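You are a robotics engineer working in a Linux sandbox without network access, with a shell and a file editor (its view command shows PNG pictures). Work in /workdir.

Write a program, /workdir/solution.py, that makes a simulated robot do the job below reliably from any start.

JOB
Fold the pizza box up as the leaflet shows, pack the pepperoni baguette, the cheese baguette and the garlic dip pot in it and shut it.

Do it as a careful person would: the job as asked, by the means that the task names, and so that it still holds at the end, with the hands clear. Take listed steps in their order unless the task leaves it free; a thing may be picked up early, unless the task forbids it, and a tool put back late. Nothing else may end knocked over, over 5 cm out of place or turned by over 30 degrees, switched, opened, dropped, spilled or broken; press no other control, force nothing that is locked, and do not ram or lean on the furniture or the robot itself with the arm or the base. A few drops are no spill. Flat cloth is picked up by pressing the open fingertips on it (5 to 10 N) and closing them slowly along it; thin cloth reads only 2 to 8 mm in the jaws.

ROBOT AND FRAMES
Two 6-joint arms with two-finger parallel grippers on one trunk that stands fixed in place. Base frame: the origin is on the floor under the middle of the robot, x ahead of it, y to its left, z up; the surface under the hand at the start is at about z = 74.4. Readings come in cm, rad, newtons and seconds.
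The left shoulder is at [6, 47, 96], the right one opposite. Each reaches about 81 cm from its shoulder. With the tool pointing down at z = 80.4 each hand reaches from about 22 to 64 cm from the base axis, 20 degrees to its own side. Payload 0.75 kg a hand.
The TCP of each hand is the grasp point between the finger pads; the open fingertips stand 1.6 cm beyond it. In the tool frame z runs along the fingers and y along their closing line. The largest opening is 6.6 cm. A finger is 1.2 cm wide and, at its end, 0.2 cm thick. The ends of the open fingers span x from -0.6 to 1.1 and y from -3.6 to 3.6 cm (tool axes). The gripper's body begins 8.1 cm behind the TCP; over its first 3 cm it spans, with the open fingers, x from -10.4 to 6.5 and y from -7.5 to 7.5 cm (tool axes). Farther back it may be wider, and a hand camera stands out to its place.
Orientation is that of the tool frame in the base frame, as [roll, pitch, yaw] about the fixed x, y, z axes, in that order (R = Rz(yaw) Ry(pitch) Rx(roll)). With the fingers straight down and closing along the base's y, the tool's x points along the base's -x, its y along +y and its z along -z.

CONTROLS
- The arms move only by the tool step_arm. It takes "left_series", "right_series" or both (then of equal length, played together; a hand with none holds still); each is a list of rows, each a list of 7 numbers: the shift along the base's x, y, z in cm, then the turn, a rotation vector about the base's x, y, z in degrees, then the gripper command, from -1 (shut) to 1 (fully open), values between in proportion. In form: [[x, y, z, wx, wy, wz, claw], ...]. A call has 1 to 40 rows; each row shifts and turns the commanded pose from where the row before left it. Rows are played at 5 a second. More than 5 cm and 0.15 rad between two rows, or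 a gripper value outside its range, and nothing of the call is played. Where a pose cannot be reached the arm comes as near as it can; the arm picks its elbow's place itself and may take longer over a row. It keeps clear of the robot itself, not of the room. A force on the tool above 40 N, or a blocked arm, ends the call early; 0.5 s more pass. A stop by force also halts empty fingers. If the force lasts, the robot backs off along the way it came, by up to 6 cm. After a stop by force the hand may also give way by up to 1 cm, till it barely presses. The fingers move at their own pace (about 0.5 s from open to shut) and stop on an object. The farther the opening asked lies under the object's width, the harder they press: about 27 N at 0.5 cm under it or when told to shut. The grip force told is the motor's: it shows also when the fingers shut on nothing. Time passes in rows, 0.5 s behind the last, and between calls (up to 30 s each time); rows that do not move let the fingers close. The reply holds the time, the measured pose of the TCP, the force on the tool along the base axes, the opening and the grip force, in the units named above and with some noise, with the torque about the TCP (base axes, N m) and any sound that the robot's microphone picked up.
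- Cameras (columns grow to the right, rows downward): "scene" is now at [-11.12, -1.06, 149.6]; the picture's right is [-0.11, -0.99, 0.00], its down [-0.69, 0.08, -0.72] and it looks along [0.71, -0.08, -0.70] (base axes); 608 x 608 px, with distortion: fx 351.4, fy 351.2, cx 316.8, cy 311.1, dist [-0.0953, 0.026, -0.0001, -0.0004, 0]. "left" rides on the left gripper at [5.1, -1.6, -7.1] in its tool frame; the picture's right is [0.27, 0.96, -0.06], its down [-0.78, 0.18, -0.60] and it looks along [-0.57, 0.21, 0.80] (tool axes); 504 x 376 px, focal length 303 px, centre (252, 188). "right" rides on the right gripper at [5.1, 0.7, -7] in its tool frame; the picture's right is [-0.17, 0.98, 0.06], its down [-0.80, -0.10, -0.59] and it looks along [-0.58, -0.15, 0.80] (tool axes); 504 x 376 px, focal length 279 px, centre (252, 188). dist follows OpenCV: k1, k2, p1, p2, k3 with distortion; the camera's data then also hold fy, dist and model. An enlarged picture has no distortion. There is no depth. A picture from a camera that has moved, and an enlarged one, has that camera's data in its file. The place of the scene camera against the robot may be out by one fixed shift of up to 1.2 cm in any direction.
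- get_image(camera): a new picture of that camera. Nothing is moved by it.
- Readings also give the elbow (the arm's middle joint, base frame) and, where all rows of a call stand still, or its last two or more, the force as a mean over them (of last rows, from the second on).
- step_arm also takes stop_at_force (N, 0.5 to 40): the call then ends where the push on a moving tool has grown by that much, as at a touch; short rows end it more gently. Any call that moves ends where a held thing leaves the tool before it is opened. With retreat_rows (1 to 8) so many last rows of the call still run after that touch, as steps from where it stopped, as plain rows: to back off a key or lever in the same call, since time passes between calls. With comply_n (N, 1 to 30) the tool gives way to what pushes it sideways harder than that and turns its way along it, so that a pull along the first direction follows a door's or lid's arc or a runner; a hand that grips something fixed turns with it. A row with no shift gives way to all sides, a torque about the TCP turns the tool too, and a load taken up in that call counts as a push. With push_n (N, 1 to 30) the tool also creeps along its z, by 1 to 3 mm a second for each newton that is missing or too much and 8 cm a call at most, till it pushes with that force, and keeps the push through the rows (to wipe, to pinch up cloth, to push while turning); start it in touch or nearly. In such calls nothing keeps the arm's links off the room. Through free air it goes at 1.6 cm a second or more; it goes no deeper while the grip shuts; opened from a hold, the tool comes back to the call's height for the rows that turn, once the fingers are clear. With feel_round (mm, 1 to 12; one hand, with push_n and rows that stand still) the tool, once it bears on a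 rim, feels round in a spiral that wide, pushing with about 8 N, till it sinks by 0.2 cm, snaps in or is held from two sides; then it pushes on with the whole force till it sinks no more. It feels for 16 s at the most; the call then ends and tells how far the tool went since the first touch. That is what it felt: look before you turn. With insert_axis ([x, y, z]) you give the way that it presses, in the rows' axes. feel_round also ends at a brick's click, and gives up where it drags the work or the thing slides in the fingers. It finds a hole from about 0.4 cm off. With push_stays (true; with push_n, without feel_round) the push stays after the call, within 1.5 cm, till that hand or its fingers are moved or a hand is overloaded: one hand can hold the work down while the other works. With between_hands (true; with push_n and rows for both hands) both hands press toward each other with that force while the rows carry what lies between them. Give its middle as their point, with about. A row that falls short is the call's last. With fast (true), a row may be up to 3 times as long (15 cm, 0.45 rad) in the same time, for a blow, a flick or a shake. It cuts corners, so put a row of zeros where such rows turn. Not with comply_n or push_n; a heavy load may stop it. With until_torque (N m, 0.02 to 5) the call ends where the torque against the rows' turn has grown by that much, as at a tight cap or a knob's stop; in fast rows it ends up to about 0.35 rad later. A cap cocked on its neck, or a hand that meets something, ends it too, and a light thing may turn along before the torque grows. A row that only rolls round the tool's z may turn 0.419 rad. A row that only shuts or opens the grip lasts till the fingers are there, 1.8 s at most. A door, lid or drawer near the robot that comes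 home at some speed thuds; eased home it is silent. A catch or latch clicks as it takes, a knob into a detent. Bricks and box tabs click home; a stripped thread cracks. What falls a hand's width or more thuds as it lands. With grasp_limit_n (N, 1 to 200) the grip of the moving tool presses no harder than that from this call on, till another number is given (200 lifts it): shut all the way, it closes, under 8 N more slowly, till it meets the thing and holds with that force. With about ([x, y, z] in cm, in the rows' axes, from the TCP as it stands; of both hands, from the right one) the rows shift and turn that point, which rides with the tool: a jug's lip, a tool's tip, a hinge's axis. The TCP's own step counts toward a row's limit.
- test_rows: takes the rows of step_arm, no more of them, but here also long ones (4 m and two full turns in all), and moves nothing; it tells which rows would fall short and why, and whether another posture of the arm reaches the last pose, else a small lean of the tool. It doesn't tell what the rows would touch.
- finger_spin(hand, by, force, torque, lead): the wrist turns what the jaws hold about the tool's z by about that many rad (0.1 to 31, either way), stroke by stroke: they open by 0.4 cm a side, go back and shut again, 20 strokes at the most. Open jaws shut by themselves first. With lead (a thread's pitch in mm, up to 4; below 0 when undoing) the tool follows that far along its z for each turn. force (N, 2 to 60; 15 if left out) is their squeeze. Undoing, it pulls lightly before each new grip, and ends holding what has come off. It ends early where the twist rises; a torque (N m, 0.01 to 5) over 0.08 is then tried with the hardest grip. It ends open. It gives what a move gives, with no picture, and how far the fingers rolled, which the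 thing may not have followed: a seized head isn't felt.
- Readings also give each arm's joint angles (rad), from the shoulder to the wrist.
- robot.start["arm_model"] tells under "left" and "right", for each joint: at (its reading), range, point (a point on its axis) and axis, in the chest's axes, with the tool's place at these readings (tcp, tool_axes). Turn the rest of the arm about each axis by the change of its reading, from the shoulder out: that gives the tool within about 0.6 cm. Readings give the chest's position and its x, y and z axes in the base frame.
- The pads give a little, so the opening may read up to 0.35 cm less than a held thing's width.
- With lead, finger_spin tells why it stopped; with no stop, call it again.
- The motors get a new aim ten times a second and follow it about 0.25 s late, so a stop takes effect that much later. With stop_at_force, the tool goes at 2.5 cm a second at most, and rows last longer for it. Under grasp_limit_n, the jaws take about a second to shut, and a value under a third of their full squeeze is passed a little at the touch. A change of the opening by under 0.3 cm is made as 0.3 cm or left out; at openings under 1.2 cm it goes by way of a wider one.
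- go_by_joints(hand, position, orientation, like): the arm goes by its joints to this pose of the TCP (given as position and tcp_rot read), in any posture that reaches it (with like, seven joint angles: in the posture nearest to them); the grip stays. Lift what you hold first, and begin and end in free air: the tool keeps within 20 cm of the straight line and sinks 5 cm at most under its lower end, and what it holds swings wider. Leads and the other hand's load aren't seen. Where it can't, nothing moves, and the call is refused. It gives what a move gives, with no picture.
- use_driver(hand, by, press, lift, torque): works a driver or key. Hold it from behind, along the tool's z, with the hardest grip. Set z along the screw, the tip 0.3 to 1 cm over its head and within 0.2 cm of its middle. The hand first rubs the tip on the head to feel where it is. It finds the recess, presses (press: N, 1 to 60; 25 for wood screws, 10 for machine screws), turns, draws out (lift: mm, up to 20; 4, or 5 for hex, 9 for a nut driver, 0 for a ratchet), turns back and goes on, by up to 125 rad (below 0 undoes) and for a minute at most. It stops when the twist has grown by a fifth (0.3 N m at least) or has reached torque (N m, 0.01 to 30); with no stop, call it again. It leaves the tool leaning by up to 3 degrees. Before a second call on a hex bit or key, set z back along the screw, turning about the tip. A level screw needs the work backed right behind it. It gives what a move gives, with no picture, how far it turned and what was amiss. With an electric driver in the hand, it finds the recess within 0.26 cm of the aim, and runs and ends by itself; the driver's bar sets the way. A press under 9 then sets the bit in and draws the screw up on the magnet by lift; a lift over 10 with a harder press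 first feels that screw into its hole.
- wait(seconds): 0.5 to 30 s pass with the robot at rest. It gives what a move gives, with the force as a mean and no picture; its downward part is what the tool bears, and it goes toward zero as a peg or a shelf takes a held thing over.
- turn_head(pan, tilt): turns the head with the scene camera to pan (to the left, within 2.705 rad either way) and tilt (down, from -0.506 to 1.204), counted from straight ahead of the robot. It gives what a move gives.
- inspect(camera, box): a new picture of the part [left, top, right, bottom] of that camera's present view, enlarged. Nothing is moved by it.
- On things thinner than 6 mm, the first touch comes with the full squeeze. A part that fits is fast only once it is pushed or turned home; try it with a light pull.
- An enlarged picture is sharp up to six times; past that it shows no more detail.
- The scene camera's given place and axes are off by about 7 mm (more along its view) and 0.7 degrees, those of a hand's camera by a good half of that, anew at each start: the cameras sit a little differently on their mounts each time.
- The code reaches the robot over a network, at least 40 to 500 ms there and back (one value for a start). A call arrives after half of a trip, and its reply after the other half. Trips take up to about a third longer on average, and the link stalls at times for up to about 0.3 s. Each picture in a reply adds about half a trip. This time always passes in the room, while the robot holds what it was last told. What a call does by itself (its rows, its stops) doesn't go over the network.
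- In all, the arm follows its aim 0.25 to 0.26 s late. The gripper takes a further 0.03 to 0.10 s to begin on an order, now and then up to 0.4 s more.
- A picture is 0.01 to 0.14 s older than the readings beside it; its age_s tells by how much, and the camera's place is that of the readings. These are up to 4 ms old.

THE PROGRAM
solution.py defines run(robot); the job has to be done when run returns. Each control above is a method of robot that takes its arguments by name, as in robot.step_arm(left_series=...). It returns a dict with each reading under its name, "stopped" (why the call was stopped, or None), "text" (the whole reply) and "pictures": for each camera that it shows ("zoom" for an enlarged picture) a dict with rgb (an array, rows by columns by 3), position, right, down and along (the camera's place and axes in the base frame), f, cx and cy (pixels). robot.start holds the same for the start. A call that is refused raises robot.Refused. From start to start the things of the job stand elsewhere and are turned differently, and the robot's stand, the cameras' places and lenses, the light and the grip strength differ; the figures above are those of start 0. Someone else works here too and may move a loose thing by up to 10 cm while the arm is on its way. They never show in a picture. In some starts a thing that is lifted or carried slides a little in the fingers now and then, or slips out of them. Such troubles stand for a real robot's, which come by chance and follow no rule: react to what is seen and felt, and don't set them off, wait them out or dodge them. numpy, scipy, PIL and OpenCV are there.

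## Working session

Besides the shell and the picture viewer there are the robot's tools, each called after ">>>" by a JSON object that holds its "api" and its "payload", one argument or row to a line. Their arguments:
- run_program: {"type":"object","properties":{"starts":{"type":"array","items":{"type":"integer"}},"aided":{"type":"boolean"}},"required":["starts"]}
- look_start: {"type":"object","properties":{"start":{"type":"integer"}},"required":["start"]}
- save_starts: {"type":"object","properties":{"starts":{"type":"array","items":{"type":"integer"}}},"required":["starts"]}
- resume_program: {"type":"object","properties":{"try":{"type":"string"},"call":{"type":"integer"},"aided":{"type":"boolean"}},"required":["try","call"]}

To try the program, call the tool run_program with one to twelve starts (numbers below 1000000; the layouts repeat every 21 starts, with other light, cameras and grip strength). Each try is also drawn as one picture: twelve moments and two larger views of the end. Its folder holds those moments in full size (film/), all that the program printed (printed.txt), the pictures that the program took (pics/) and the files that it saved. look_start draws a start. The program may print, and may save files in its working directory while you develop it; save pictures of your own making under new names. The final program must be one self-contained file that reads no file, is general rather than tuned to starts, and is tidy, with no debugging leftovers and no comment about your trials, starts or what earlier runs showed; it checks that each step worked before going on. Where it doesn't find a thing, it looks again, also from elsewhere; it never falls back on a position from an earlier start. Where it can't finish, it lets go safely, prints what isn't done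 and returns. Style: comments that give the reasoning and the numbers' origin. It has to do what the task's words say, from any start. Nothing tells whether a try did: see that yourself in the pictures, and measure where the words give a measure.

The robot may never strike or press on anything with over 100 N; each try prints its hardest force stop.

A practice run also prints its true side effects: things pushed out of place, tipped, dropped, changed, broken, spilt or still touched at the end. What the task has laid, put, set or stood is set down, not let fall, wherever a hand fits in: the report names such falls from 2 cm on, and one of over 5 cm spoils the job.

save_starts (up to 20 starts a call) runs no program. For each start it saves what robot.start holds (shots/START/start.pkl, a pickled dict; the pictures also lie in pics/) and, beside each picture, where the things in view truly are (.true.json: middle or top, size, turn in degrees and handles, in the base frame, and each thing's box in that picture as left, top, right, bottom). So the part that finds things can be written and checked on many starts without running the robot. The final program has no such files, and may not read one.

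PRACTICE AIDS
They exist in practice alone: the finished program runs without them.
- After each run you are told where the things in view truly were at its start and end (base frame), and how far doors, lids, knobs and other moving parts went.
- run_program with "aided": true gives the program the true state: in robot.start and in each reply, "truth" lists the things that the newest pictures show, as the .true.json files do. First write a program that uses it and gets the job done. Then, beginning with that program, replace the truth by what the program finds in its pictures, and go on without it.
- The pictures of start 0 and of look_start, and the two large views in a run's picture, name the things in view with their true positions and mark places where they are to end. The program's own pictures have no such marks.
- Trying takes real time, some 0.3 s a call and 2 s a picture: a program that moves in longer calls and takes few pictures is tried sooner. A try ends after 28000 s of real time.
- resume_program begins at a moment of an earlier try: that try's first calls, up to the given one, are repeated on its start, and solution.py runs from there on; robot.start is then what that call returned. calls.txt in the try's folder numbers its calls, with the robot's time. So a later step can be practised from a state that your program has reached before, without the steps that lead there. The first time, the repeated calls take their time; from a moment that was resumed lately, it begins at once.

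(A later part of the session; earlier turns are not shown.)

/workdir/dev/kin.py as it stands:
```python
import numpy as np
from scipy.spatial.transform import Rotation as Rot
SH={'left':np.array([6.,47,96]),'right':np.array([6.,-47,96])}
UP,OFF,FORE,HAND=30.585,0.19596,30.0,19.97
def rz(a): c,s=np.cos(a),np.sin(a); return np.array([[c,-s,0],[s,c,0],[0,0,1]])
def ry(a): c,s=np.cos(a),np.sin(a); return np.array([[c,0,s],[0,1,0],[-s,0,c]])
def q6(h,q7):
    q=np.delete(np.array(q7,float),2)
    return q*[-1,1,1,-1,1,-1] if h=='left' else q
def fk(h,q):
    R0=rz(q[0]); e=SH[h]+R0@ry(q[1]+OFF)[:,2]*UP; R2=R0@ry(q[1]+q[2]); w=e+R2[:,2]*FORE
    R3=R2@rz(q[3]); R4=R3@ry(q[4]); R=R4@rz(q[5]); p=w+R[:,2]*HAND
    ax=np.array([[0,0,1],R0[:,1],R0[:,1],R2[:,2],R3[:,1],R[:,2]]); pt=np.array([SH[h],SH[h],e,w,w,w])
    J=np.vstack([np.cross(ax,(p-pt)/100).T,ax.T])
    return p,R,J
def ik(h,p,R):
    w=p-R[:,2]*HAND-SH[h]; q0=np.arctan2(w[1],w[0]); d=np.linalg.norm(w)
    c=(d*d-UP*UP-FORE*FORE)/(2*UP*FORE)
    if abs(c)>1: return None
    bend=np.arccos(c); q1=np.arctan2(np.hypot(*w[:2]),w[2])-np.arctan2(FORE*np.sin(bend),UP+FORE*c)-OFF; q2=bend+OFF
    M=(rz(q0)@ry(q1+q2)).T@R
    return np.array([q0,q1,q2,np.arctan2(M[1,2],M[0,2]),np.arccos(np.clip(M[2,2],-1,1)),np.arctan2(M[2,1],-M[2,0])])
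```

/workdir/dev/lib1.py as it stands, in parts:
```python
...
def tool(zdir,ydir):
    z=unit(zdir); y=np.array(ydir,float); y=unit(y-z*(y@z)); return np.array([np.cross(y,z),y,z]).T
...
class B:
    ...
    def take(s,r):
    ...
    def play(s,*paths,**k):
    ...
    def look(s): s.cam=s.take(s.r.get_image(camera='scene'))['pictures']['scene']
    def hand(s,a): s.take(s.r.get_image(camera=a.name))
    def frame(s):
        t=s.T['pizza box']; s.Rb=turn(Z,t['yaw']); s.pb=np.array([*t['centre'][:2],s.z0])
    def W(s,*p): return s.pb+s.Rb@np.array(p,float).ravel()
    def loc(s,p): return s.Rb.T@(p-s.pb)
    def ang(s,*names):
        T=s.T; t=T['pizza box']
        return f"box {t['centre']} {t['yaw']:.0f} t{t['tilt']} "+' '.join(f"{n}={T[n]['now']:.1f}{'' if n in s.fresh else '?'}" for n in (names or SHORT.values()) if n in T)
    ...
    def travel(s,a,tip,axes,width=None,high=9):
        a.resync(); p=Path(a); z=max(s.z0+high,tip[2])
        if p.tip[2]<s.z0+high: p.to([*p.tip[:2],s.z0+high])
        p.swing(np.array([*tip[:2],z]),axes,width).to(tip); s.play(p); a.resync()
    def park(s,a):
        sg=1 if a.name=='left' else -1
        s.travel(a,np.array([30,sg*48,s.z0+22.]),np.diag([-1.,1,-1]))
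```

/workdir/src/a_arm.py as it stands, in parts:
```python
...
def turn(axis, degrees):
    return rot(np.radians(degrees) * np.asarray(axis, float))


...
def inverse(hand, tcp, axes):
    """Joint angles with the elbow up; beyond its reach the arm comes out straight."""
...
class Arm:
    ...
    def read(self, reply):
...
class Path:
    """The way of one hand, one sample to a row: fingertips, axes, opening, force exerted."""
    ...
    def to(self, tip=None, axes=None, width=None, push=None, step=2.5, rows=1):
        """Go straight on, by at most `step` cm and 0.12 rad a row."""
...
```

```bash
cd /workdir && cat src/a_arm.py dev/lib1.py dev/e7.py
```

```text
import copy

import cv2
import numpy as np
from scipy.optimize import least_squares
from scipy.spatial.transform import Rotation

HANDS = ("left", "right")
X, Y, Z = np.eye(3)


class Failed(Exception):
    """A step of the job could not be done."""


def rot(vector):
    """Matrix of a rotation vector (rad)."""
    return cv2.Rodrigues(np.asarray(vector, float))[0]


def turn(axis, degrees):
    return rot(np.radians(degrees) * np.asarray(axis, float))


def rotvec(matrix):
    return Rotation.from_matrix(matrix).as_rotvec()


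def unit(vector):
    return np.asarray(vector, float) / np.linalg.norm(vector)


# ------------------------------------------------------------------ the arms

# Lengths (cm) and the upper arm's crank (rad), from robot.start["arm_model"].
SHOULDER = {"left": np.array([6.0, 47.0, 96.0]), "right": np.array([6.0, -47.0, 96.0])}
UPPER_ARM, CRANK, FOREARM, HAND = 30.585, 0.196, 30.0, 19.97
LOWER_LIMIT = np.array([-3.05, -1.81, 0.03, -3.05, -1.83, -3.05])
UPPER_LIMIT = np.array([3.05, 1.22, 3.10, 3.05, 2.19, 3.05])
# All poses below are those of the point midway between the fingertips. This is
# its place in the tool frame, as the hand cameras see the fingers' ends.
TIP = np.array([0.2, 0.0, 1.52])
OPEN = 6.6
# The soft joints, fitted to the lag between command and reading: stiffness
# (N m/rad) and friction (N m) with the angle growing and falling.
STIFFNESS = np.array([300.0, 195.0, 260.0, 50.0, 110.0, 20.0])
FRICTION_UP = np.array([0.15, 1.5, 1.35, 0.1, 0.32, 0.03])
FRICTION_DOWN = -np.array([0.15, 3.1, 1.6, 0.1, 0.32, 0.03])


def forward(hand, q):
    """TCP, tool axes and Jacobian (per metre) at the joint angles q."""
    waist = rot(q[0] * Z)
    elbow = SHOULDER[hand] + waist @ rot((q[1] + CRANK) * Y)[:, 2] * UPPER_ARM
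    fore = waist @ rot((q[1] + q[2]) * Y)
    wrist = elbow + fore[:, 2] * FOREARM
    rolled = fore @ rot(q[3] * Z)
    axes = rolled @ rot(q[4] * Y) @ rot(q[5] * Z)
    tcp = wrist + axes[:, 2] * HAND
    joint_axes = np.array([Z, waist[:, 1], waist[:, 1], fore[:, 2], rolled[:, 1], axes[:, 2]])
    levers = tcp - np.array([SHOULDER[hand], SHOULDER[hand], elbow, wrist, wrist, wrist])
    return tcp, axes, np.vstack([np.cross(joint_axes, levers / 100).T, joint_axes.T])


def inverse(hand, tcp, axes):
    """Joint angles with the elbow up; beyond its reach the arm comes out straight."""
    wrist = tcp - axes[:, 2] * HAND - SHOULDER[hand]
    cosine = (wrist @ wrist - UPPER_ARM ** 2 - FOREARM ** 2) / (2 * UPPER_ARM * FOREARM)
    bend = np.arccos(np.clip(cosine, -1, 1))
    waist = np.arctan2(wrist[1], wrist[0])
    upper = np.arctan2(np.hypot(*wrist[:2]), wrist[2]) - np.arctan2(
        FOREARM * np.sin(bend), UPPER_ARM + FOREARM * np.cos(bend))
    m = (rot(waist * Z) @ rot((upper + bend) * Y)).T @ axes
    return np.array([waist, upper - CRANK, bend + CRANK, np.arctan2(m[1, 2], m[0, 2]),
                     np.arccos(np.clip(m[2, 2], -1, 1)), np.arctan2(m[2, 1], -m[2, 0])])


class Arm:
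    """One arm: where its fingertips truly are, and the rows that take them along a path."""

    def __init__(self, name):
        self.name = name
        self.offsets = np.zeros(6)      # true joint angles less the read ones
        self.shift = np.zeros(3)        # true place of the arm less the read one
        self.mount = np.zeros(6)        # shift and turn of the camera on its bracket
        self.width = OPEN               # the opening last asked for
        self.push = np.zeros(3)         # the force last asked for
        self.friction = np.zeros(6)
        self.aim = self.command = None

    def read(self, reply):
        self.tcp = np.array(reply[self.name + "_position"])
        self.axes = Rotation.from_euler("xyz", reply[self.name + "_tcp_rot"]).as_matrix()
        self.q = inverse(self.name, self.tcp, self.axes)
        self.opening = reply[self.name + "_grip_width"]
        self.force = np.array(reply[self.name + "_contact_force"])
        # The force reading is the torque of the first three motors carried to
        # the wrist, the torque reading that of the last three.
        jacobian = forward(self.name, self.q)[2]
        at_wrist = jacobian[:3, :3].T - np.cross(jacobian[3:, :3].T, self.axes[:, 2] * HAND / 100)
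        self.torque = -np.r_[at_wrist @ self.force, jacobian[3:, 3:].T @ reply[self.name + "_ft_torque"]]

    def pose(self):
        """True place of the fingertips' middle, and the true tool axes."""
        tcp, axes, _ = forward(self.name, self.q + self.offsets)
        return tcp + self.shift + axes @ TIP, axes

    def joints(self, tip, axes):
        """The readings at which the fingertips truly have this pose."""
        return inverse(self.name, tip - axes @ TIP - self.shift, axes) - self.offsets

    def command_for(self, q, torque):
        """The pose to command so that the joints rest at q while they exert this torque."""
        upper, fore = np.sin(q[1] + CRANK), np.sin(q[1] + q[2])
        sag = np.array([0, 0.009 * upper + 0.012 * fore, 0.008 * fore, 0, 0, 0])
        return forward(self.name, q + torque / STIFFNESS - sag)[:2]

    def resync(self):
        """Plan on from the measured state, so that errors do not add up."""
        self.aim = self.pose()
        self.command = self.command_for(self.q, self.torque)
        self.friction = np.clip(self.torque, FRICTION_DOWN, FRICTION_UP)
        self.push = np.zeros(3)

    def rows(self, samples):
        """Rows for step_arm. Each joint is led by its friction and by the force asked for."""
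        rows, before = [], self.joints(*self.aim)
        for tip, axes, width, push in samples:
            q = self.joints(tip, axes)
            # A joint that has to move 2 mrad (1 mm at the hand) gets the whole lead.
            swing = (q - before) / 0.002 * (FRICTION_UP - FRICTION_DOWN)
            self.friction = np.clip(self.friction + swing, FRICTION_DOWN, FRICTION_UP)
            command = self.command_for(q, self.friction + forward(self.name, q)[2][:3].T @ push)
            rows.append(np.r_[command[0] - self.command[0],
                              np.degrees(rotvec(command[1] @ self.command[1].T)),
                              np.clip(2 * width / OPEN - 1, -1, 1)].tolist())
            self.aim, self.command, self.width, self.push, before = (tip, axes), command, width, push, q
        return rows


class Path:
    """The way of one hand, one sample to a row: fingertips, axes, opening, force exerted."""

    def __init__(self, arm):
        self.arm = arm
        self.tip, self.axes = arm.aim
        self.width, self.push = arm.width, arm.push
        self.samples = []

    def to(self, tip=None, axes=None, width=None, push=None, step=2.5, rows=1):
        """Go straight on, by at most `step` cm and 0.12 rad a row."""
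        tip = self.tip if tip is None else np.asarray(tip, float)
        axes = self.axes if axes is None else axes
        width = self.width if width is None else width
        push = self.push if push is None else np.asarray(push, float)
        spin = rotvec(axes @ self.axes.T)
        count = int(np.ceil(max(rows, np.linalg.norm(tip - self.tip) / step, np.linalg.norm(spin) / 0.12)))
        for t in np.arange(1, count + 1) / count:
            self.samples.append((self.tip + t * (tip - self.tip), rot(t * spin) @ self.axes,
                                 self.width + t * (width - self.width), self.push + t * (push - self.push)))
        self.tip, self.axes, self.width, self.push = tip, axes, width, push
        return self

    def swing(self, tip, axes, width=None):
        """Go straight on in free air, rolling the wrist the way that stays within its range."""
        first, last = self.arm.joints(self.tip, self.axes), self.arm.joints(tip, axes)
        roll = last[5] - first[5]
        start, start_axes = self.tip, self.axes
        lean = rotvec(axes @ rot(-roll * Z) @ start_axes.T)
        count = int(np.ceil(max(1, np.linalg.norm(tip - start) / 3, (abs(roll) + np.linalg.norm(lean)) / 0.118)))
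        for t in np.arange(1, count + 1) / count:
            self.to(start + t * (tip - start), rot(t * lean) @ start_axes @ rot(t * roll * Z), width, step=3.1)
        return self
import pickle,sys
sys.path.insert(0,'/workdir/dev')
np.set_printoptions(precision=2,suppress=True,linewidth=200)
def tool(zdir,ydir):
    z=unit(zdir); y=np.array(ydir,float); y=unit(y-z*(y@z)); return np.array([np.cross(y,z),y,z]).T
SHORT={'left side':'sL','right side':'sR','left front ear':'feL','right front ear':'feR','left back ear':'beL','right back ear':'beR','front wall':'fw','wall top':'top','inner wall':'in','back wall':'bw','lid':'lid','left lid wing':'wL','right lid wing':'wR','lid flap':'flap'}
class B:
    def __init__(s,robot,start,z0):
        s.r=robot; s.a={h:Arm(h) for h in HANDS}; C=pickle.load(open('/workdir/dev/cal.pkl','rb')); s.T={}; s.z0=z0; s.cam=None
        for h,a in s.a.items(): x=C[start,h]; a.offsets=x[15:21]+x[:6]*[0,0,0,0,0,1]; a.shift=x[12:15]
        s.take(robot.start); s.L,s.R=s.a['left'],s.a['right']
        for a in s.a.values(): a.resync(); a.width=a.opening
    def take(s,r):
        if 'left_position' in r:
            for a in s.a.values(): a.read(r)
            s.time=r['time']
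        s.fresh=[]
        for t in r.get('truth') or []: n=t['name'].replace('pizza box ',''); n=SHORT.get(n,n); s.T[n]=t; s.fresh.append(n)
        for k in r:
            if 'reach' in k or 'sound' in k or 'heard' in k or 'short' in k: print('  !',k,r[k])
        return r
    def play(s,*paths,**k):
        n=max(len(p.samples) for p in paths)
        for p in paths: p.samples+=[p.samples[-1]]*(n-len(p.samples))
        for i in range(0,n,40):
            r=s.take(s.r.step_arm(**{p.arm.name+'_series':p.arm.rows(p.samples[i:i+40]) for p in paths},**k))
            if r['stopped']:
                print('STOP',r['stopped'][:150])
                for p in paths: p.arm.resync()
                break
    def look(s): s.cam=s.take(s.r.get_image(camera='scene'))['pictures']['scene']
    def hand(s,a): s.take(s.r.get_image(camera=a.name))
    def frame(s):
        t=s.T['pizza box']; s.Rb=turn(Z,t['yaw']); s.pb=np.array([*t['centre'][:2],s.z0])
    def W(s,*p): return s.pb+s.Rb@np.array(p,float).ravel()
    def loc(s,p): return s.Rb.T@(p-s.pb)
    def ang(s,*names):
        T=s.T; t=T['pizza box']
        return f"box {t['centre']} {t['yaw']:.0f} t{t['tilt']} "+' '.join(f"{n}={T[n]['now']:.1f}{'' if n in s.fresh else '?'}" for n in (names or SHORT.values()) if n in T)
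    def rep(s,a,tag,*names):
        p,R=a.pose(); print(tag,s.loc(p),'e',s.Rb.T@(p-a.aim[0]),'F',(s.Rb.T@a.force).round(0),'w',a.opening,s.ang(*names))
    def zoom(s,P,half=30):
        c=s.cam or s.r.start['pictures']['scene']
        q=np.array([c['right'],c['down'],c['along']])@(np.array(P)-c['position']); x=q[:2]/q[2]; r2=x@x
        x=x*(1-0.095*r2+0.026*r2*r2); u,v=c['f']*x+[c['cx'],c['cy']]
        u=np.clip(u,half,608-half);v=np.clip(v,half,608-half)
        s.take(s.r.inspect(camera='scene',box=[int(u-half),int(v-half),int(u+half),int(v+half)]))
    def travel(s,a,tip,axes,width=None,high=9):
        a.resync(); p=Path(a); z=max(s.z0+high,tip[2])
        if p.tip[2]<s.z0+high: p.to([*p.tip[:2],s.z0+high])
        p.swing(np.array([*tip[:2],z]),axes,width).to(tip); s.play(p); a.resync()
    def park(s,a):
        sg=1 if a.name=='left' else -1
        s.travel(a,np.array([30,sg*48,s.z0+22.]),np.diag([-1.,1,-1]))
def run(robot):
    b=B(robot,0,74.38); b.frame(); L,R=b.L,b.R
    b.park(L); b.park(R); b.look()
    b.travel(L,b.W(-5,8,2),b.Rb@turn(X,-35)@tool(-Z,X),width=5)
    b.play(Path(L).to(b.W(-5,8,0.5),step=.5).to(push=-14*Z,rows=3))
    A=b.Rb@turn(Y,-15)@turn(X,20)@tool(-Z,-X); off=A[:,1]*3.3+A[:,0]*0.4*np.sign(-A[2,0])
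    def at(x,z): return b.W(x,0,z)-off
    def rep(t): print(t,b.loc(R.pose()[0]+off),(b.Rb.T@(R.pose()[0]-R.aim[0])),R.torque,R.opening,b.ang('sL'))
    def pic(): b.take(robot.inspect(camera='right',box=[300,90,420,180])); b.look()
    b.travel(R,at(-16,2),A,high=4)
    b.play(Path(R).to(at(-16,0.5),step=.5).to(rows=4)); rep('above')
    for z in (.2,0,-.2): b.play(Path(R).to(at(-16,z),step=.5).to(rows=4)); rep(z)
    pic()
    for x in (-15.5,-15,-14.5,-14,-13.5,-13,-12.5):
        b.play(Path(R).to(at(x,-.2),step=.5).to(rows=4)); rep(x)
        if x in (-14.5,-12.5): pic()
    for z in (0,.2,.4,.6,.8,1,1.2,1.5):
        b.play(Path(R).to(at(x,z),step=.5).to(rows=4)); rep(z)
        if z in (.2,.4,.8): pic()
```

View /workdir/start0/pics/000_scene.png

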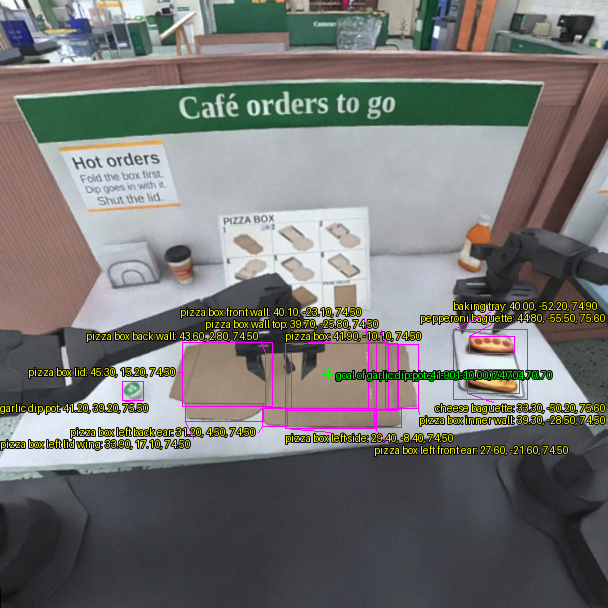

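```bash
cd /workdir && ls runs/002_start0/pics runs/011_start0/pics | head -80; cat dev/vis0.py dev/cal3.py dev/cal0.py mont.py; cat shots/0/pics/*scene*.true.json | head -c 5000
```

```text
runs/002_start0/pics:
000_left.json
000_left.png
000_right.json
000_right.png
000_scene.json
000_scene.png
002_scene.json
002_scene.png
003_zoom.json
003_zoom.png
004_zoom.json
004_zoom.png
005_zoom.json
005_zoom.png
006_zoom.json
006_zoom.png
007_zoom.json
007_zoom.png
008_zoom.json
008_zoom.png
009_zoom.json
009_zoom.png
010_zoom.json
010_zoom.png
012_zoom.json
012_zoom.png

runs/011_start0/pics:
000_left.json
000_left.png
000_right.json
000_right.png
000_scene.json
000_scene.png
004_scene.json
004_scene.png
015_zoom.json
015_zoom.png
016_scene.json
016_scene.png
021_zoom.json
021_zoom.png
022_scene.json
022_scene.png
028_zoom.json
028_zoom.png
029_scene.json
029_scene.png
032_zoom.json
032_zoom.png
033_scene.json
033_scene.png
035_zoom.json
035_zoom.png
036_scene.json
036_scene.png
039_zoom.json
039_zoom.png
040_scene.json
040_scene.png
import numpy as np, cv2
from scipy.spatial.transform import Rotation as Rot
from scipy.optimize import least_squares
def mirror(p): return [(-x,y) for x,y in reversed(p)]
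def sym(p): return p+mirror(p)
PANELS={
 'base':(None,None,None,sym([(10.17,-10.66),(10.17,10.65)])),
 'front':('base',(0,-10.66),(-1,0),sym([(10.25,-15.46),(10.25,-10.66)])),
 'top':('front',(0,-15.46),(-1,0),sym([(9.9,-16.15),(9.9,-15.46)])),
 'inner':('top',(0,-16.15),(-1,0),sym([(3.75,-20.65),(4.0,-20.95),(7.15,-20.95),(7.4,-20.65),(9.6,-20.65),(9.9,-16.15)])),
 'back':('base',(0,10.65),(1,0),sym([(10.25,10.65),(10.25,15.44)])),
 'lid':('back',(0,15.44),(1,0),sym([(9.85,15.44),(9.85,35.74)])),
 'flap':('lid',(0,35.74),(1,0),sym([(9.3,35.74),(8.1,39.75)])),
}
for s,n in((1,'R'),(-1,'L')):
    m=(lambda p:p) if s>0 else mirror
    PANELS['side'+n]=('base',(s*10.17,0),(0,-s),m([(10.17,-10.33),(14.97,-10.33),(14.97,10.32),(10.17,10.32)]))
    PANELS['fear'+n]=('side'+n,(0,-10.33),(-1,0),m([(10.45,-16.2),(13.75,-16.2),(14.8,-14.25),(14.8,-10.33),(10.45,-10.33)]))
    PANELS['bear'+n]=('side'+n,(0,10.32),(1,0),m([(10.45,10.32),(14.8,10.32),(14.8,13.8),(13.75,15.75),(10.45,15.75)]))
    PANELS['wing'+n]=('lid',(s*9.7,0),(0,-s),m([(9.7,15.95),(10.6,16.15),(11.5,16.75),(12.5,18.0),(13.7,20.4),(13.7,33.5),(9.7,35.1)]))
def frames(ang):
    F={'base':(np.eye(3),np.array([0,0,0.15]))}
    for n,(par,pv,ax,_) in PANELS.items():
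        if par is None: continue
        R=Rot.from_rotvec(np.radians(ang.get(n,0))*np.array([*ax,0.])).as_matrix(); p=np.array([*pv,0.]); R0,t0=F[par]
        F[n]=(R0@R,t0+R0@(p-R@p))
    return F
def samples(step=0.5):
    out=[]
    for k,(n,(_,_,_,poly)) in enumerate(PANELS.items()):
        P=np.array(poly)
        for a,b in zip(P,np.roll(P,-1,0)):
            L=np.linalg.norm(b-a); m=int(L/step); d=(b-a)/L
            for t in (np.arange(m)+.5)/max(m,1): out.append([k,*(a+t*(b-a)),*d])
    return np.array(out)
S=samples()
def camR(c): return np.array([c['right'],c['down'],c['along']]).T
def proj(c,P,R=None,t=None):
    q=(P-(c['position'] if t is None else t))@(camR(c) if R is None else R); x=q[...,:2]/np.maximum(q[...,2:],0.1)
    if 'dist' in c:
        r2=(x*x).sum(-1,keepdims=True); x=x*(1+c['dist'][0]*r2+c['dist'][1]*r2*r2)
    return x*[c['f'],c.get('fy',c['f'])]+[c['cx']-.5,c['cy']-.5]
def fit_flat(c,Rb,pb,prior=(1.0,0.08),dbg=None):
    rgb=cv2.GaussianBlur(c['rgb'].astype('f4'),(0,0),0.8); lum=rgb.mean(2)
    ch=(rgb[...,0]-rgb[...,2])/(rgb.sum(2)+20)
    card=np.median(ch[(ch>0.09)&(lum>60)]); cl=np.median(lum[(ch>0.09)&(lum>60)])
    dark=cv2.dilate(cv2.morphologyEx((lum<0.55*cl).astype('u1'),cv2.MORPH_OPEN,np.ones((7,7))),np.ones((5,5)))
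    P=np.c_[S[:,1:3],np.zeros(len(S))]; N=np.c_[S[:,4],-S[:,3],np.zeros(len(S))]
    polys=[np.array(v[3],'f4') for v in PANELS.values()]
    free=np.array([all(cv2.pointPolygonTest(p,tuple((a+0.6*n)[:2]),False)<0 for p in polys) for a,n in zip(P,N)])
    P=P[free]@Rb.T+pb; N=N[free]@Rb.T; D=np.cross([0,0,1],N)
    P[:,2]+=0.3*(((c['position']-P)*N).sum(1)<0)
    R0=camR(c); t0=np.array(c['position']); x=np.zeros(6); piv=t0+R0[:,2]*10
    def cam(x): Q=Rot.from_rotvec(x[3:]).as_matrix(); return Q@R0,piv+Q@(t0-piv)+x[:3]
    for rad in (30,20,12,6,4,3):
        u=proj(c,P,*cam(x)); d=proj(c,P+0.05*D,*cam(x))-u; n=np.c_[d[:,1],-d[:,0]]; n/=np.linalg.norm(n,axis=1,keepdims=True)
        n*=np.sign(((proj(c,P+0.05*N,*cam(x))-u)*n).sum(1))[:,None]
        k=np.arange(-rad-3,rad+3.1,.5); G=(u[:,None]+k[None,:,None]*n[:,None]).astype('f4')
        def get(im,v): return cv2.remap(im.astype('f4'),G[...,0],G[...,1],cv2.INTER_LINEAR,borderValue=v)
        C=get(ch,0)/card; Lm=get(lum,0)/cl; bad=get(dark,1)>0.01
        sc=(C[:,:-12]-C[:,12:])*(~(bad[:,:-12]|bad[:,12:]))
        g=np.clip(Lm[:,7:-5]-Lm[:,5:-7],0,None)+0.3*np.clip(C[:,5:-7]-C[:,7:-5],0,None)
        g=g*(sc>0.35); i=g.argmax(1); ok=g.max(1)>0.04
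        off=k[6:-6][i]; tgt=u+off[:,None]*n
        def res(x): return np.r_[((proj(c,P[ok],*cam(x))-tgt[ok])*n[ok]).sum(1),x[:3]/prior[0],x[3:]/prior[1]]
        x=least_squares(res,x,loss='cauchy',f_scale=max(1,rad/5)).x
    r=res(x)[:-6]
    if dbg is not None:
        im=c['rgb'][...,::-1].copy()
        for p in proj(c,P): cv2.circle(im,tuple(np.clip(p,-9,999).round().astype(int)),0,(255,0,0),1)
        for p,o in zip(proj(c,P,*cam(x)),ok): cv2.circle(im,tuple(np.clip(p,-9,999).round().astype(int)),1,(0,255,0) if o else (0,0,255),-1)
        dbg.append(im)
    c["obs"]=((P[ok]-pb)@Rb,tgt[ok],n[ok],S[free][ok])
    return cam(x),ok.sum(),np.median(np.abs(r)),(S[free][ok],r/np.abs(((proj(c,P+0.05*N,*cam(x))-proj(c,P,*cam(x)))*n).sum(1)[ok]/0.05))
import sys; sys.path.insert(0,'dev')
from cal0 import *
def E(v): return Rot.from_rotvec(v).as_matrix()
CAL={}
for s in (0,9,2):
    L,T=pickle.load(open(f'runs/005_start{s}/log.pkl','rb')); Rb,pb=truepose(T)
    for h in ('right','left'):
        V=[]
        for l in L:
            if l['tag']!='pose' or l['h']!=h: continue
            c=l['pic']; (R,t),n,e,rs=fit_flat(c,Rb,pb)
            if e>0.3: continue
            Rm=Rot.from_euler('xyz',l['r'][h+'_tcp_rot']).as_matrix(); p=np.array(l['r'][h+'_position']); q=q6(h,l['r'][h+'_joint angles'])
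            V.append((c,fk(h,q)[2],Rm.T@camR(c),Rm.T@(c['position']-p),R,t,p,Rm))
        lum=np.percentile([v[0]['rgb'].mean(2) for v in V],75,axis=0); c,_,Rc,tc=V[0][:4]; sup=[]
        for sy in (-1,1):
            C=np.array([[xx,sy*yy,1.55] for xx in (-.2,.6) for yy in (3.3,3.45)]); u=proj(c,C,Rc,tc).mean(0); d=u-proj(c,C+[0,.2*sy,-1],Rc,tc).mean(0); a0=np.arctan2(d[1],d[0])
            o=u.astype(int)-45; w=lum[o[1]:o[1]+90,o[0]:o[0]+90]; m=w<(np.percentile(w,8)+np.percentile(w,70))/2; m=cv2.morphologyEx(m.astype('u1'),cv2.MORPH_OPEN,np.ones((2,2)))
            px=np.argwhere(m)[:,::-1]+o
            for a in a0+np.radians([-50,-25,0,25,50]): d=np.array([np.cos(a),np.sin(a)]); sup.append((C,d,(px@d).max()+.3))
        def tcp(x,J,p,R): return p+100*J[:3]@x[15:21]+x[12:15],E(J[3:]@(x[:6]+x[15:21]))@R
        def cam(x,v):
            c,J,Rc,tc=v[:4]; p,R=tcp(x,J,*v[6:8])
            return R@E(x[9:12])@Rc,p+R@(tc+x[6:9]),p
        def res(x,sig):
            o=[]
            for v in V:
                P,u,n,_=v[0]['obs']; o.append(((proj(v[0],P@Rb.T+pb,*cam(x,v)[:2])-u)*n).sum(1))
            f=[(proj(c,C,E(x[9:12])@Rc,tc+x[6:9])@d).max()-m for C,d,m in sup]
            return np.r_[f,np.concatenate(o),x/sig]
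        for name,sig in (('rot',[.01]*3+[.1]*3+[.5]*3+[.01]*3+[1e-3]*3+[1e-5]*6),('+shift',[.01]*3+[.1]*3+[.5]*3+[.01]*3+[1]*3+[1e-5]*6),('+j',[.01]*3+[.1]*3+[.5]*3+[.01]*3+[1e-3]*3+[.02]*6),('both',[.01]*3+[.1]*3+[.5]*3+[.01]*3+[1]*3+[.02]*6)):
            sig=np.array(sig); o=least_squares(res,np.zeros(21),args=(sig,),x_scale=sig,loss='soft_l1',f_scale=0.7); x=o.x
            zs=[]
            for l in L:
                if l['h']==h and l['tag']=='press' and l['r'][h+'_contact_force'][2]>11:
                    p,R=tcp(x,fk(h,q6(h,l['r'][h+'_joint angles']))[2],np.array(l['r'][h+'_position']),np.eye(3)); zs.append(p[2]-pb[2]-.3)
            print(s,h[0],name,round(o.cost),*(('dq',np.degrees(x[:6]).round(1),'cam',x[6:9],np.degrees(x[9:12]).round(1),'sh',x[12:15],'j',np.degrees(x[15:20]).round(1),'tip',np.array(zs),np.abs(o.fun[:10]).max().round(1)) if name in('both','+j') else ()))
        CAL[s,h]=x
pickle.dump(CAL,open('dev/cal.pkl','wb'))
import sys; sys.path.insert(0,'dev')
from kin import *; from vis0 import *; import pickle,json
np.set_printoptions(precision=2,suppress=True,linewidth=200)
NM={'left back ear':(-12.63,10.32),'left side':(-10.17,0),'back wall':(0,10.65),'left lid wing':(-9.7,25.62),'inner wall':(0,-16.15),'wall top':(0,-15.46),'front wall':(0,-10.66),'lid':(0,15.44),'left front ear':(-12.63,-10.33),'right back ear':(12.63,10.32),'right lid wing':(9.7,25.62),'right side':(10.17,0),'lid flap':(0,35.74),'right front ear':(12.63,-10.33)}
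def truepose(T):
    A=np.array([NM[t['name'][10:]] for t in T if 'pivot' in t])@[1,1j]; Bp=np.array([t['pivot'] for t in T if 'pivot' in t]); Bc=Bp[:,:2]@[1,1j]
    a=np.angle(((Bc-Bc.mean())*np.conj(A-A.mean())).sum()); c=Bc.mean()-A.mean()*np.exp(1j*a)
    b=[t for t in T if t['name']=='pizza box'][0]
    return rz(a),np.array([c.real,c.imag,(b['foot_top_z'][0]+b['centre'][2]-.15)/2])
if __name__=='__main__':
  dbg=[];out=[]
  for s in (0,9,2):
    L,T=pickle.load(open(f'runs/005_start{s}/log.pkl','rb')); Rb,pb=truepose(T)
    for l in L:
        if l['pic'] is None or l['tag']=='press': continue
        c=l['pic'];h=l['h']; (R,t),n,e,rs=fit_flat(c,Rb,pb,dbg=dbg); out.append(rs)
        Q=R@camR(c).T; p=np.array(l['r'][h+'_position']) if l['tag']!='scene' else pb; pt=t+Q@(p-c['position'])
        Rm=Rot.from_euler('xyz',l['r'][h+'_tcp_rot']).as_matrix(); w=Rot.from_matrix(Q).as_rotvec(degrees=True); A=rz(q6(h,l['r'][h+'_joint angles'])[0]).T
        print(s,h[0],l['tag'][0],n,round(e,2),'arm',A@(pt-p),(A@w).round(1),'tool',Rm.T@(pt-p),(Rm.T@w).round(1))
  ims=[d for d in dbg if d.shape[0]==376][20:40]
  cv2.imwrite('/tmp/m.png',np.vstack([np.hstack(ims[i:i+4]) for i in range(0,16,4)]))
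  pickle.dump(out,open('/tmp/res.pkl','wb'))
import sys
from PIL import Image, ImageDraw
def mont(files,out,cols=3,scale=1.0):
    ims=[Image.open(f).convert('RGB') for f in files]
    w=int(max(i.width for i in ims)*scale); h=int(max(i.height for i in ims)*scale)
    rows=(len(ims)+cols-1)//cols
    W=Image.new('RGB',(w*min(cols,len(ims)),h*rows))
    for i,m in enumerate(ims):
        m=m.resize((int(m.width*scale),int(m.height*scale)),Image.LANCZOS)
        d=ImageDraw.Draw(m); d.text((3,3),'/'.join(files[i].split('/')[-2:])[-45:],fill=(255,255,0),stroke_width=1,stroke_fill=(0,0,0))
        W.paste(m,(w*(i%cols),h*(i//cols)))
    W.save(out)
if __name__=='__main__':
    mont(sys.argv[3:],'/tmp/m.png',int(sys.argv[1]),float(sys.argv[2]))
{"time_s": 0.0, "things": [{"name": "pizza box", "centre": [41.9, -10.1, 74.5], "size": [20.3, 21.3, 0.3], "yaw": -8.0, "tilt": 0, "foot_top_z": [74.4, 74.7], "box": [285, 343, 376, 410]}, {"name": "pepperoni baguette", "centre": [44.8, -55.5, 75.6], "size": [12.4, 4.8, 1.7], "yaw": -104.0, "tilt": 0, "foot_top_z": [74.8, 76.4], "box": [469, 336, 514, 353]}, {"name": "pizza box inside", "top": [41.9, -10.0, 74.7], "size": [17.6, 17.6], "yaw": -8.0}, {"name": "cheese baguette", "centre": [33.3, -50.2, 75.6], "size": [12.4, 4.8, 1.7], "yaw": -112.0, "tilt": 0, "foot_top_z": [74.8, 76.4], "box": [467, 369, 519, 393]}, {"name": "garlic dip pot", "centre": [41.2, 39.2, 75.5], "size": [4.6, 4.6, 2.3], "yaw": -126.0, "tilt": 0, "foot_top_z": [74.4, 76.7], "box": [122, 381, 143, 400]}, {"name": "pizza box left back ear", "centre": [31.2, 4.5, 74.5], "handles": [[32.4, 6.4, 74.5]], "moves": "turns", "axis": [0.99, -0.14, 0.0], "pivot": [30.7, 1.8, 74.5], "now": 0.0, "shut_open": [90.0, 0.0], "box": [262, 408, 287, 426]}, {"name": "pizza box left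 side", "centre": [29.4, -8.4, 74.5], "moves": "turns", "axis": [0.14, 0.99, 0.0], "pivot": [31.8, -8.8, 74.5], "now": 0.0, "shut_open": [90.0, 0.0], "box": [285, 408, 376, 428]}, {"name": "pizza box back wall", "centre": [43.6, 2.8, 74.5], "moves": "turns", "axis": [0.99, -0.14, 0.0], "pivot": [43.3, 0.4, 74.5], "now": -0.0, "shut_open": [90.0, 0.0], "box": [265, 353, 291, 408]}, {"name": "pizza box left lid wing", "centre": [33.9, 17.1, 74.5], "handles": [[32.7, 18.4, 74.5]], "moves": "turns", "axis": [0.14, 0.99, 0.0], "pivot": [35.7, 16.6, 74.5], "now": 0.0, "shut_open": [90.0, 0.0], "box": [185, 403, 263, 421]}, {"name": "pizza box inner wall", "centre": [39.3, -28.5, 74.5], "handles": [[39.1, -30.0, 74.5]], "moves": "turns", "axis": [-0.99, 0.14, 0.0], "pivot": [39.7, -26.1, 74.5], "now": 0.0, "shut_open": [90.0, 0.0], "box": [388, 344, 418, 408]}, {"name": "pizza box wall top", "centre": [39.7, -25.8, 74.5], "moves": "turns", "axis": [-0.99, 0.14, 0.0], "pivot": [39.8, -25.5, 74.5], "now": 0.0, "shut_open": [90.0, 0.0], "box": [385, 344, 398, 408]}, {"name": "baking tray", "centre": [40.0, -52.2, 74.9], "size": [16.4, 20.6, 0.9], "yaw": 73.0, "tilt": 0, "foot_top_z": [74.4, 75.3], "box": [453, 329, 527, 399]}, {"name": "pizza box front wall", "centre": [40.1, -23.1, 74.5], "moves": "turns", "axis": [-0.99, 0.14, 0.0], "pivot": [40.4, -20.7, 74.5], "now": -0.0, "shut_open": [90.0, 0.0], "box": [368, 343, 397, 410]}, {"name": "pizza box lid", "centre": [45.3, 15.2, 74.5], "moves": "turns", "axis": [0.99, -0.14, 0.0], "pivot": [43.9, 5.2, 74.5], "now": 0.0, "shut_open": [90.0, 0.0], "box": [182, 342, 272, 406]}, {"name": "pizza box left front ear", "centre": [27.6, -21.6, 74.5], "handles": [[28.3, -23.9, 74.5]], "moves": "turns", "axis": [-0.99, 0.14, 0.0], "pivot":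 [27.9, -18.7, 74.5], "now": -0.0, "shut_open": [90.0, 0.0], "box": [374, 409, 401, 427]}, {"name": "pizza box right back ear", "centre": [56.0, 1.1, 74.5], "handles": [[55.9, 3.1, 74.5]], "moves": "turns", "axis": [0.99, -0.14, 0.0], "pivot": [55.8, -1.6, 74.5], "now": 0.0, "shut_open": [90.0, 0.0]}]}
```

```bash
cd /workdir && python3 mont.py 3 0.8 runs/002_start0/pics/00[3-8]_zoom.png
```

```text
(no output)
```

View /tmp/m.png

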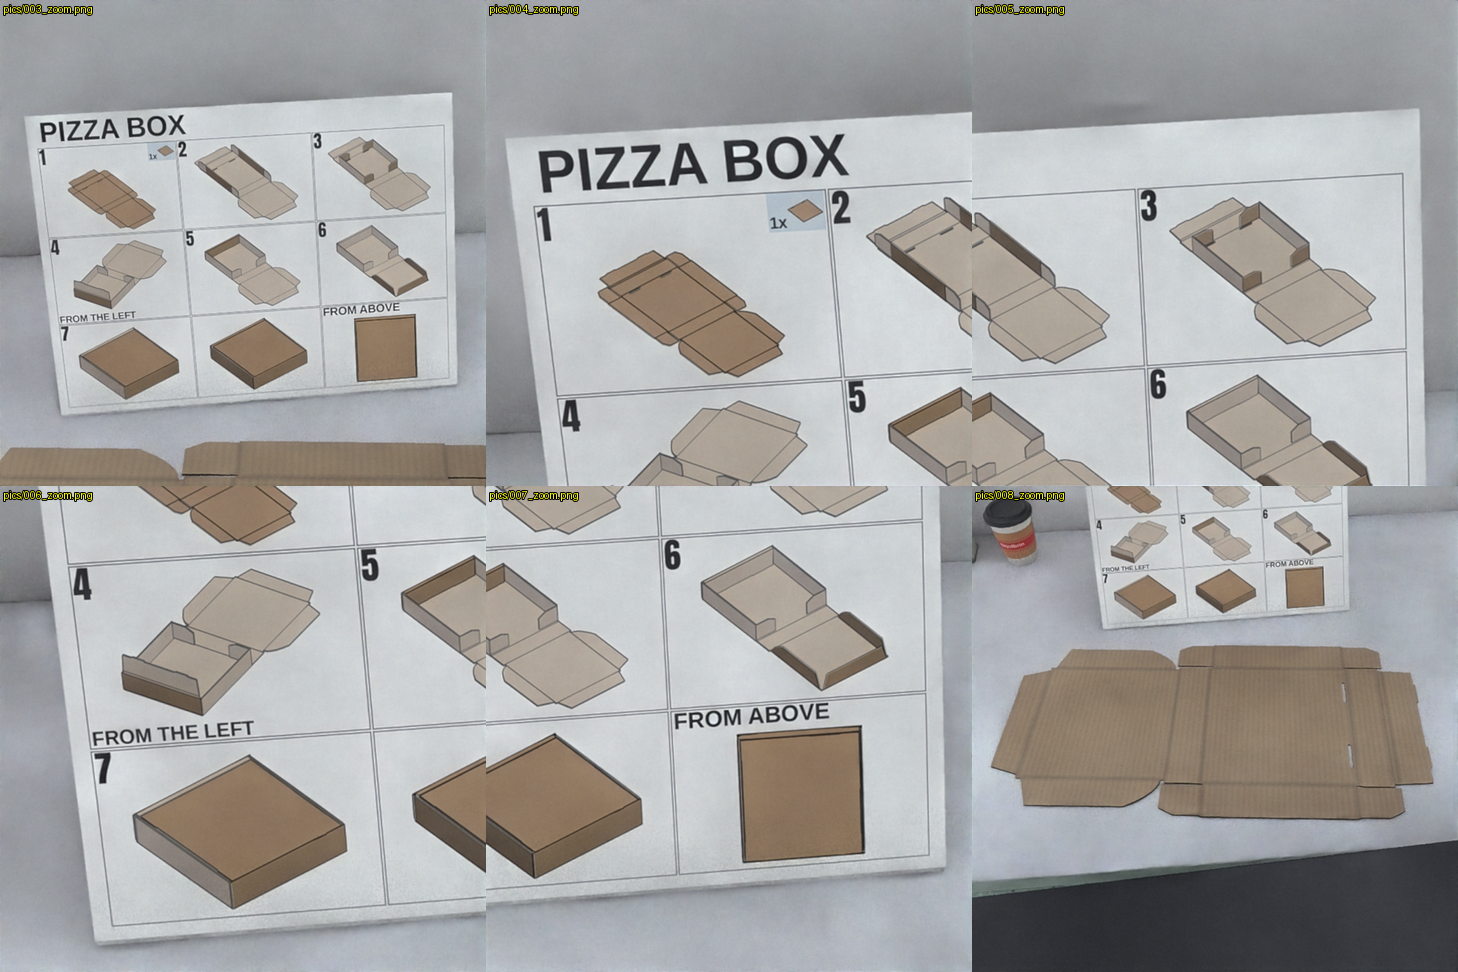

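```bash
cd /workdir && sed -i 's/STIFFNESS = np.array(\[300.0,/STIFFNESS = np.array([60.0,/' src/a_arm.py && python3 - <<'E'
s=open('dev/lib1.py').read()
s=s.replace("s.T={}; s.z0=z0","s.log=[]; s.T={}; s.z0=z0")
s=s.replace("""            if r['stopped']:
                print('STOP',r['stopped'][:150])""","""            bad=r['stopped'] or next((k for k in r if 'out of reach' in k),None)
            for p in paths:
                a=p.arm; s.log.append((a.name,inverse(a.name,*a.command),a.q,a.torque,bool(bad)))
            pickle.dump(s.log,open('jl.pkl','wb')); s.last=r
            if bad:
                print('STOP',bad[:150])""")
open('dev/lib1.py','w').write(s)
E
cat > dev/e8.py <<'E'
def run(robot):
    b=B(robot,0,74.38); b.frame(); L,R=b.L,b.R
    b.park(L); b.park(R); b.look()
    def pose(xi,zi,t,w):
        A=b.Rb@turn(Y,t)@tool(-Z,-X); return b.W(xi,-2,zi)+A[:,1]*w/2,A
    def rep(t):
        p,A=R.pose(); print(t,'in',b.loc(p-A[:,1]*R.opening/2)[::2],'out',b.loc(p+A[:,1]*R.opening/2)[::2],'F',(b.Rb.T@R.force).round(0),R.opening,b.last['right_gripper_force'],b.ang('sL'))
    b.travel(R,*pose(-8.8,2,-3,6.6),high=4)
    b.play(Path(R).to(*pose(-8.8,.5,-3,6.6),step=.5).to(*pose(-8.8,.3,-3,6.6),push=-14*Z,rows=3)); rep('down')
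    for w in (6.2,5.8): b.play(Path(R).to(*pose(-8.8,.3,-3,w),width=w)); rep(w)
    for t,w in ((-1,5.8),(2,5.5),(5,5.5),(10,5.2),(15,5.2),(20,4.9),(25,4.6)): b.play(Path(R).to(*pose(-8.8-(5.8-w)*.7,.3,t,w),width=w)); rep((t,w))
    b.play(Path(R).to(*pose(-9.5,.3,25,6.6),width=6.6,rows=4)); rep('open')
    b.play(Path(R).to(*pose(-9.5,.3,0,6.6),width=6.6,rows=4)); rep('level')
    for w in (5.5,5,4.5,4,3,2,1,.4): b.play(Path(R).to(*pose(-9.7,.3,0,w),width=w,rows=2)); rep(w)
    b.play(Path(R).to(*pose(-9.5,1,0,1),width=1,push=0*Z,rows=2).to(width=6.6,rows=3)); rep('free')
    b.take(robot.wait(seconds=10)); rep('10s')
    b.hand(R); b.park(R); b.look()
E
cat src/a_arm.py dev/lib1.py dev/e8.py > solution.py
```

```text
(no output)
```

>>> {"api": "run_program", "payload": {
  "starts": [0],
  "aided": true
}}

```text
start 0: the program ran to its end; ended at 62 s after 29 calls; force stops 0; side effects: none; picture: runs/012_start0/film.png
truly, at the start (base frame, cm): pizza box middle [41.9, -10.1, 74.5], turned -8.0 degrees; pepperoni baguette middle [44.8, -55.5, 75.6], turned -104.0 degrees; pizza box inside top [41.9, -10.0, 74.7], turned -8.0 degrees; cheese baguette middle [33.3, -50.2, 75.6], turned -112.0 degrees; garlic dip pot middle [41.2, 39.2, 75.5], turned -126.0 degrees; pizza box left back ear middle [31.2, 4.5, 74.5], turned to 0.0 degrees (shut 90.0, open 0.0); pizza box left side middle [29.4, -8.4, 74.5], turned to 0.0 degrees (shut 90.0, open 0.0); pizza box back wall middle [43.6, 2.8, 74.5], turned to -0.0 degrees (shut 90.0, open 0.0); pizza box left lid wing middle [33.9, 17.1, 74.5], turned to 0.0 degrees (shut 90.0, open 0.0); pizza box inner wall middle [39.3, -28.5, 74.5], turned to 0.0 degrees (shut 90.0, open 0.0); pizza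 box wall top middle [39.7, -25.8, 74.5], turned to 0.0 degrees (shut 90.0, open 0.0); baking tray middle [40.0, -52.2, 74.9], turned 73.0 degrees; pizza box front wall middle [40.1, -23.1, 74.5], turned to -0.0 degrees (shut 90.0, open 0.0); pizza box lid middle [45.3, 15.2, 74.5], turned to 0.0 degrees (shut 90.0, open 0.0); pizza box left front ear middle [27.6, -21.6, 74.5], turned to -0.0 degrees (shut 90.0, open 0.0); pizza box right back ear middle [56.0, 1.1, 74.5], turned to 0.0 degrees (shut 90.0, open 0.0)
truly, at the end (base frame, cm): pizza box middle [41.5, -10.1, 74.5], turned -8.0 degrees; pepperoni baguette middle [44.8, -55.5, 75.6], turned -104.0 degrees; pizza box inside top [41.5, -9.9, 74.7], turned -8.0 degrees; cheese baguette middle [33.3, -50.2, 75.6], turned -112.0 degrees; garlic dip pot middle [41.2, 39.2, 75.5], turned -126.0 degrees; baking tray middle [40.0, -52.2, 74.9], turned 73.0 degrees; pizza box inner wall middle [38.9, -28.4, 74.5], turned to -0.0 degrees (shut 90.0, open 0.0); pizza box wall top middle [39.3, -25.7, 74.5], turned to -0.0 degrees (shut 90.0, open 0.0); pizza box lid flap middle [46.8, 27.3, 74.5], turned to 0.0 degrees (shut 90.0, open 0.0); pizza box front wall middle [39.7, -23.0, 74.5], turned to 0.1 degrees (shut 90.0, open 0.0); pizza box left front ear middle [27.2, -21.4, 74.5], turned to 0.1 degrees (shut 90.0, open 0.0); pizza box left lid wing middle [33.7, 17.3, 74.5], turned to 0.0 degrees (shut 90.0, open 0.0); pizza box right front ear middle [52.1, -25.0, 74.5], turned to 0.0 degrees (shut 90.0, open 0.0); pizza box lid middle [45.1, 15.3, 74.5], turned to 0.0 degrees (shut 90.0, open 0.0)
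truly, parts that move: pizza box left back ear turns from 90 (shut) to 0 (open) degrees: 0 at the start, 0 to 0.1 on the way, 0.1 at the end; pizza box left side turns from 90 (shut) to 0 (open) degrees: 0 at the start, 0 to 5.5 on the way, 0 at the end; pizza box back wall turns from 90 (shut) to 0 (open) degrees: -0 at the start, -0 to 0.1 on the way, -0 at the end; pizza box left lid wing turns from 90 (shut) to 0 (open) degrees: 0 at the start, 0 to 0 on the way, 0 at the end; pizza box inner wall turns from 90 (shut) to 0 (open) degrees: 0 at the start, 0 to 0 on the way, -0 at the end; pizza box wall top turns from 90 (shut) to 0 (open) degrees: 0 at the start, 0 to 0 on the way, -0 at the end; pizza box front wall turns from 90 (shut) to 0 (open) degrees: -0 at the start, -0 to 0.1 on the way, 0.1 at the end; pizza box lid turns from 90 (shut) to 0 (open) degrees: 0 at the start, 0 to 0 on the way, 0 at the end
down in [-8.58  0.23] out [-15.17  -0.07] F [ -5. -13.  28.] 6.59 0.0 box [41.9, -10.1, 74.5] -8 t0 sL=0.0
6.2 in [-8.77  0.23] out [-15.13  -0.06] F [ -5. -10.  27.] 6.37 5.1 box [41.7, -10.1, 74.5] -8 t0 sL=0.0
5.8 in [-8.85  0.23] out [-15.02  -0.06] F [ -7. -10.  26.] 6.18 10.9 box [41.7, -10.1, 74.5] -8 t0 sL=0.0
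(-1, 5.8) in [-8.85  0.23] out [-15.01   0.12] F [ -8. -13.  25.] 6.16 11.0 box [41.7, -10.1, 74.5] -8 t0 sL=2.1
(2, 5.5) in [-9.24  0.25] out [-14.82   0.48] F [ -8. -13.  26.] 5.58 3.4 box [41.9, -10.1, 74.5] -8 t0 sL=5.5
(5, 5.5) in [-9.26  0.25] out [-14.62   0.73] F [ -7. -10.  24.] 5.38 0.0 box [41.9, -10.1, 74.5] -8 t0 sL=0.2
(10, 5.2) in [-9.25  0.28] out [-14.16   1.12] F [-6. -9. 23.] 4.98 0.0 box [41.9, -10.1, 74.5] -8 t0 sL=0.2
(15, 5.2) in [-9.29  0.31] out [-14.26   1.61] F [-6. -8. 23.] 5.14 0.2 box [41.9, -10.1, 74.5] -8 t0 sL=0.2
(20, 4.9) in [-9.29  0.31] out [-13.7    1.91] F [-4. -8. 25.] 4.69 0.1 box [41.9, -10.1, 74.5] -8 t0 sL=0.2
(25, 4.6) in [-9.28  0.34] out [-13.53   2.28] F [-4. -8. 23.] 4.67 0.1 box [41.9, -10.1, 74.5] -8 t0 sL=0.2
open in [-9.27  0.32] out [-15.15   3.03] F [ 6.  9. 12.] 6.48 0.1 box [41.9, -10.1, 74.5] -8 t0 sL=0.2
level in [-9.27  0.22] out [-15.86   0.24] F [ 5. 10.  9.] 6.59 0.6 box [41.9, -10.1, 74.5] -8 t0 sL=0.2
5.5 in [-9.61  0.25] out [-15.21   0.24] F [-4. -5. 21.] 5.6 2.1 box [41.5, -10.1, 74.5] -8 t0 sL=0.2
5 in [-9.64  0.22] out [-14.62   0.22] F [-5. -7. 23.] 4.98 0.0 box [41.5, -10.1, 74.5] -8 t0 sL=-0.0
4.5 in [-9.71  0.22] out [-14.21   0.22] F [-5. -9. 22.] 4.5 1.3 box [41.5, -10.1, 74.5] -8 t0 sL=-0.0
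4 in [-9.73  0.23] out [-13.68   0.23] F [-5. -7. 22.] 3.95 0.0 box [41.5, -10.1, 74.5] -8 t0 sL=-0.0
3 in [-10.03   0.23] out [-13.01   0.25] F [-8. -9. 24.] 2.98 0.1 box [41.6, -10.1, 74.5] -8 t0 sL=0.0
2 in [-10.13   0.25] out [-12.07   0.26] F [ -8. -10.  24.] 1.94 0.0 box [41.5, -10.1, 74.5] -8 t0 sL=0.0
1 in [-10.18   0.25] out [-11.14   0.25] F [ -9. -11.  25.] 0.96 0.1 box [41.4, -10.1, 74.5] -8 t0 sL=0.0
0.4 in [-10.25   0.25] out [-10.67   0.25] F [ -8. -11.  25.] 0.42 0.1 box [41.4, -10.1, 74.5] -8 t0 sL=0.0
free in [-6.68  0.86] out [-13.27   0.88] F [ 4.  7. -8.] 6.59 0.0 box [41.5, -10.1, 74.5] -8 t0 sL=0.0
10s in [-6.68  0.86] out [-13.27   0.88] F [ 4.  6. -8.] 6.59 0.0 box [41.5, -10.1, 74.5] -8 t0 sL=0.0
```

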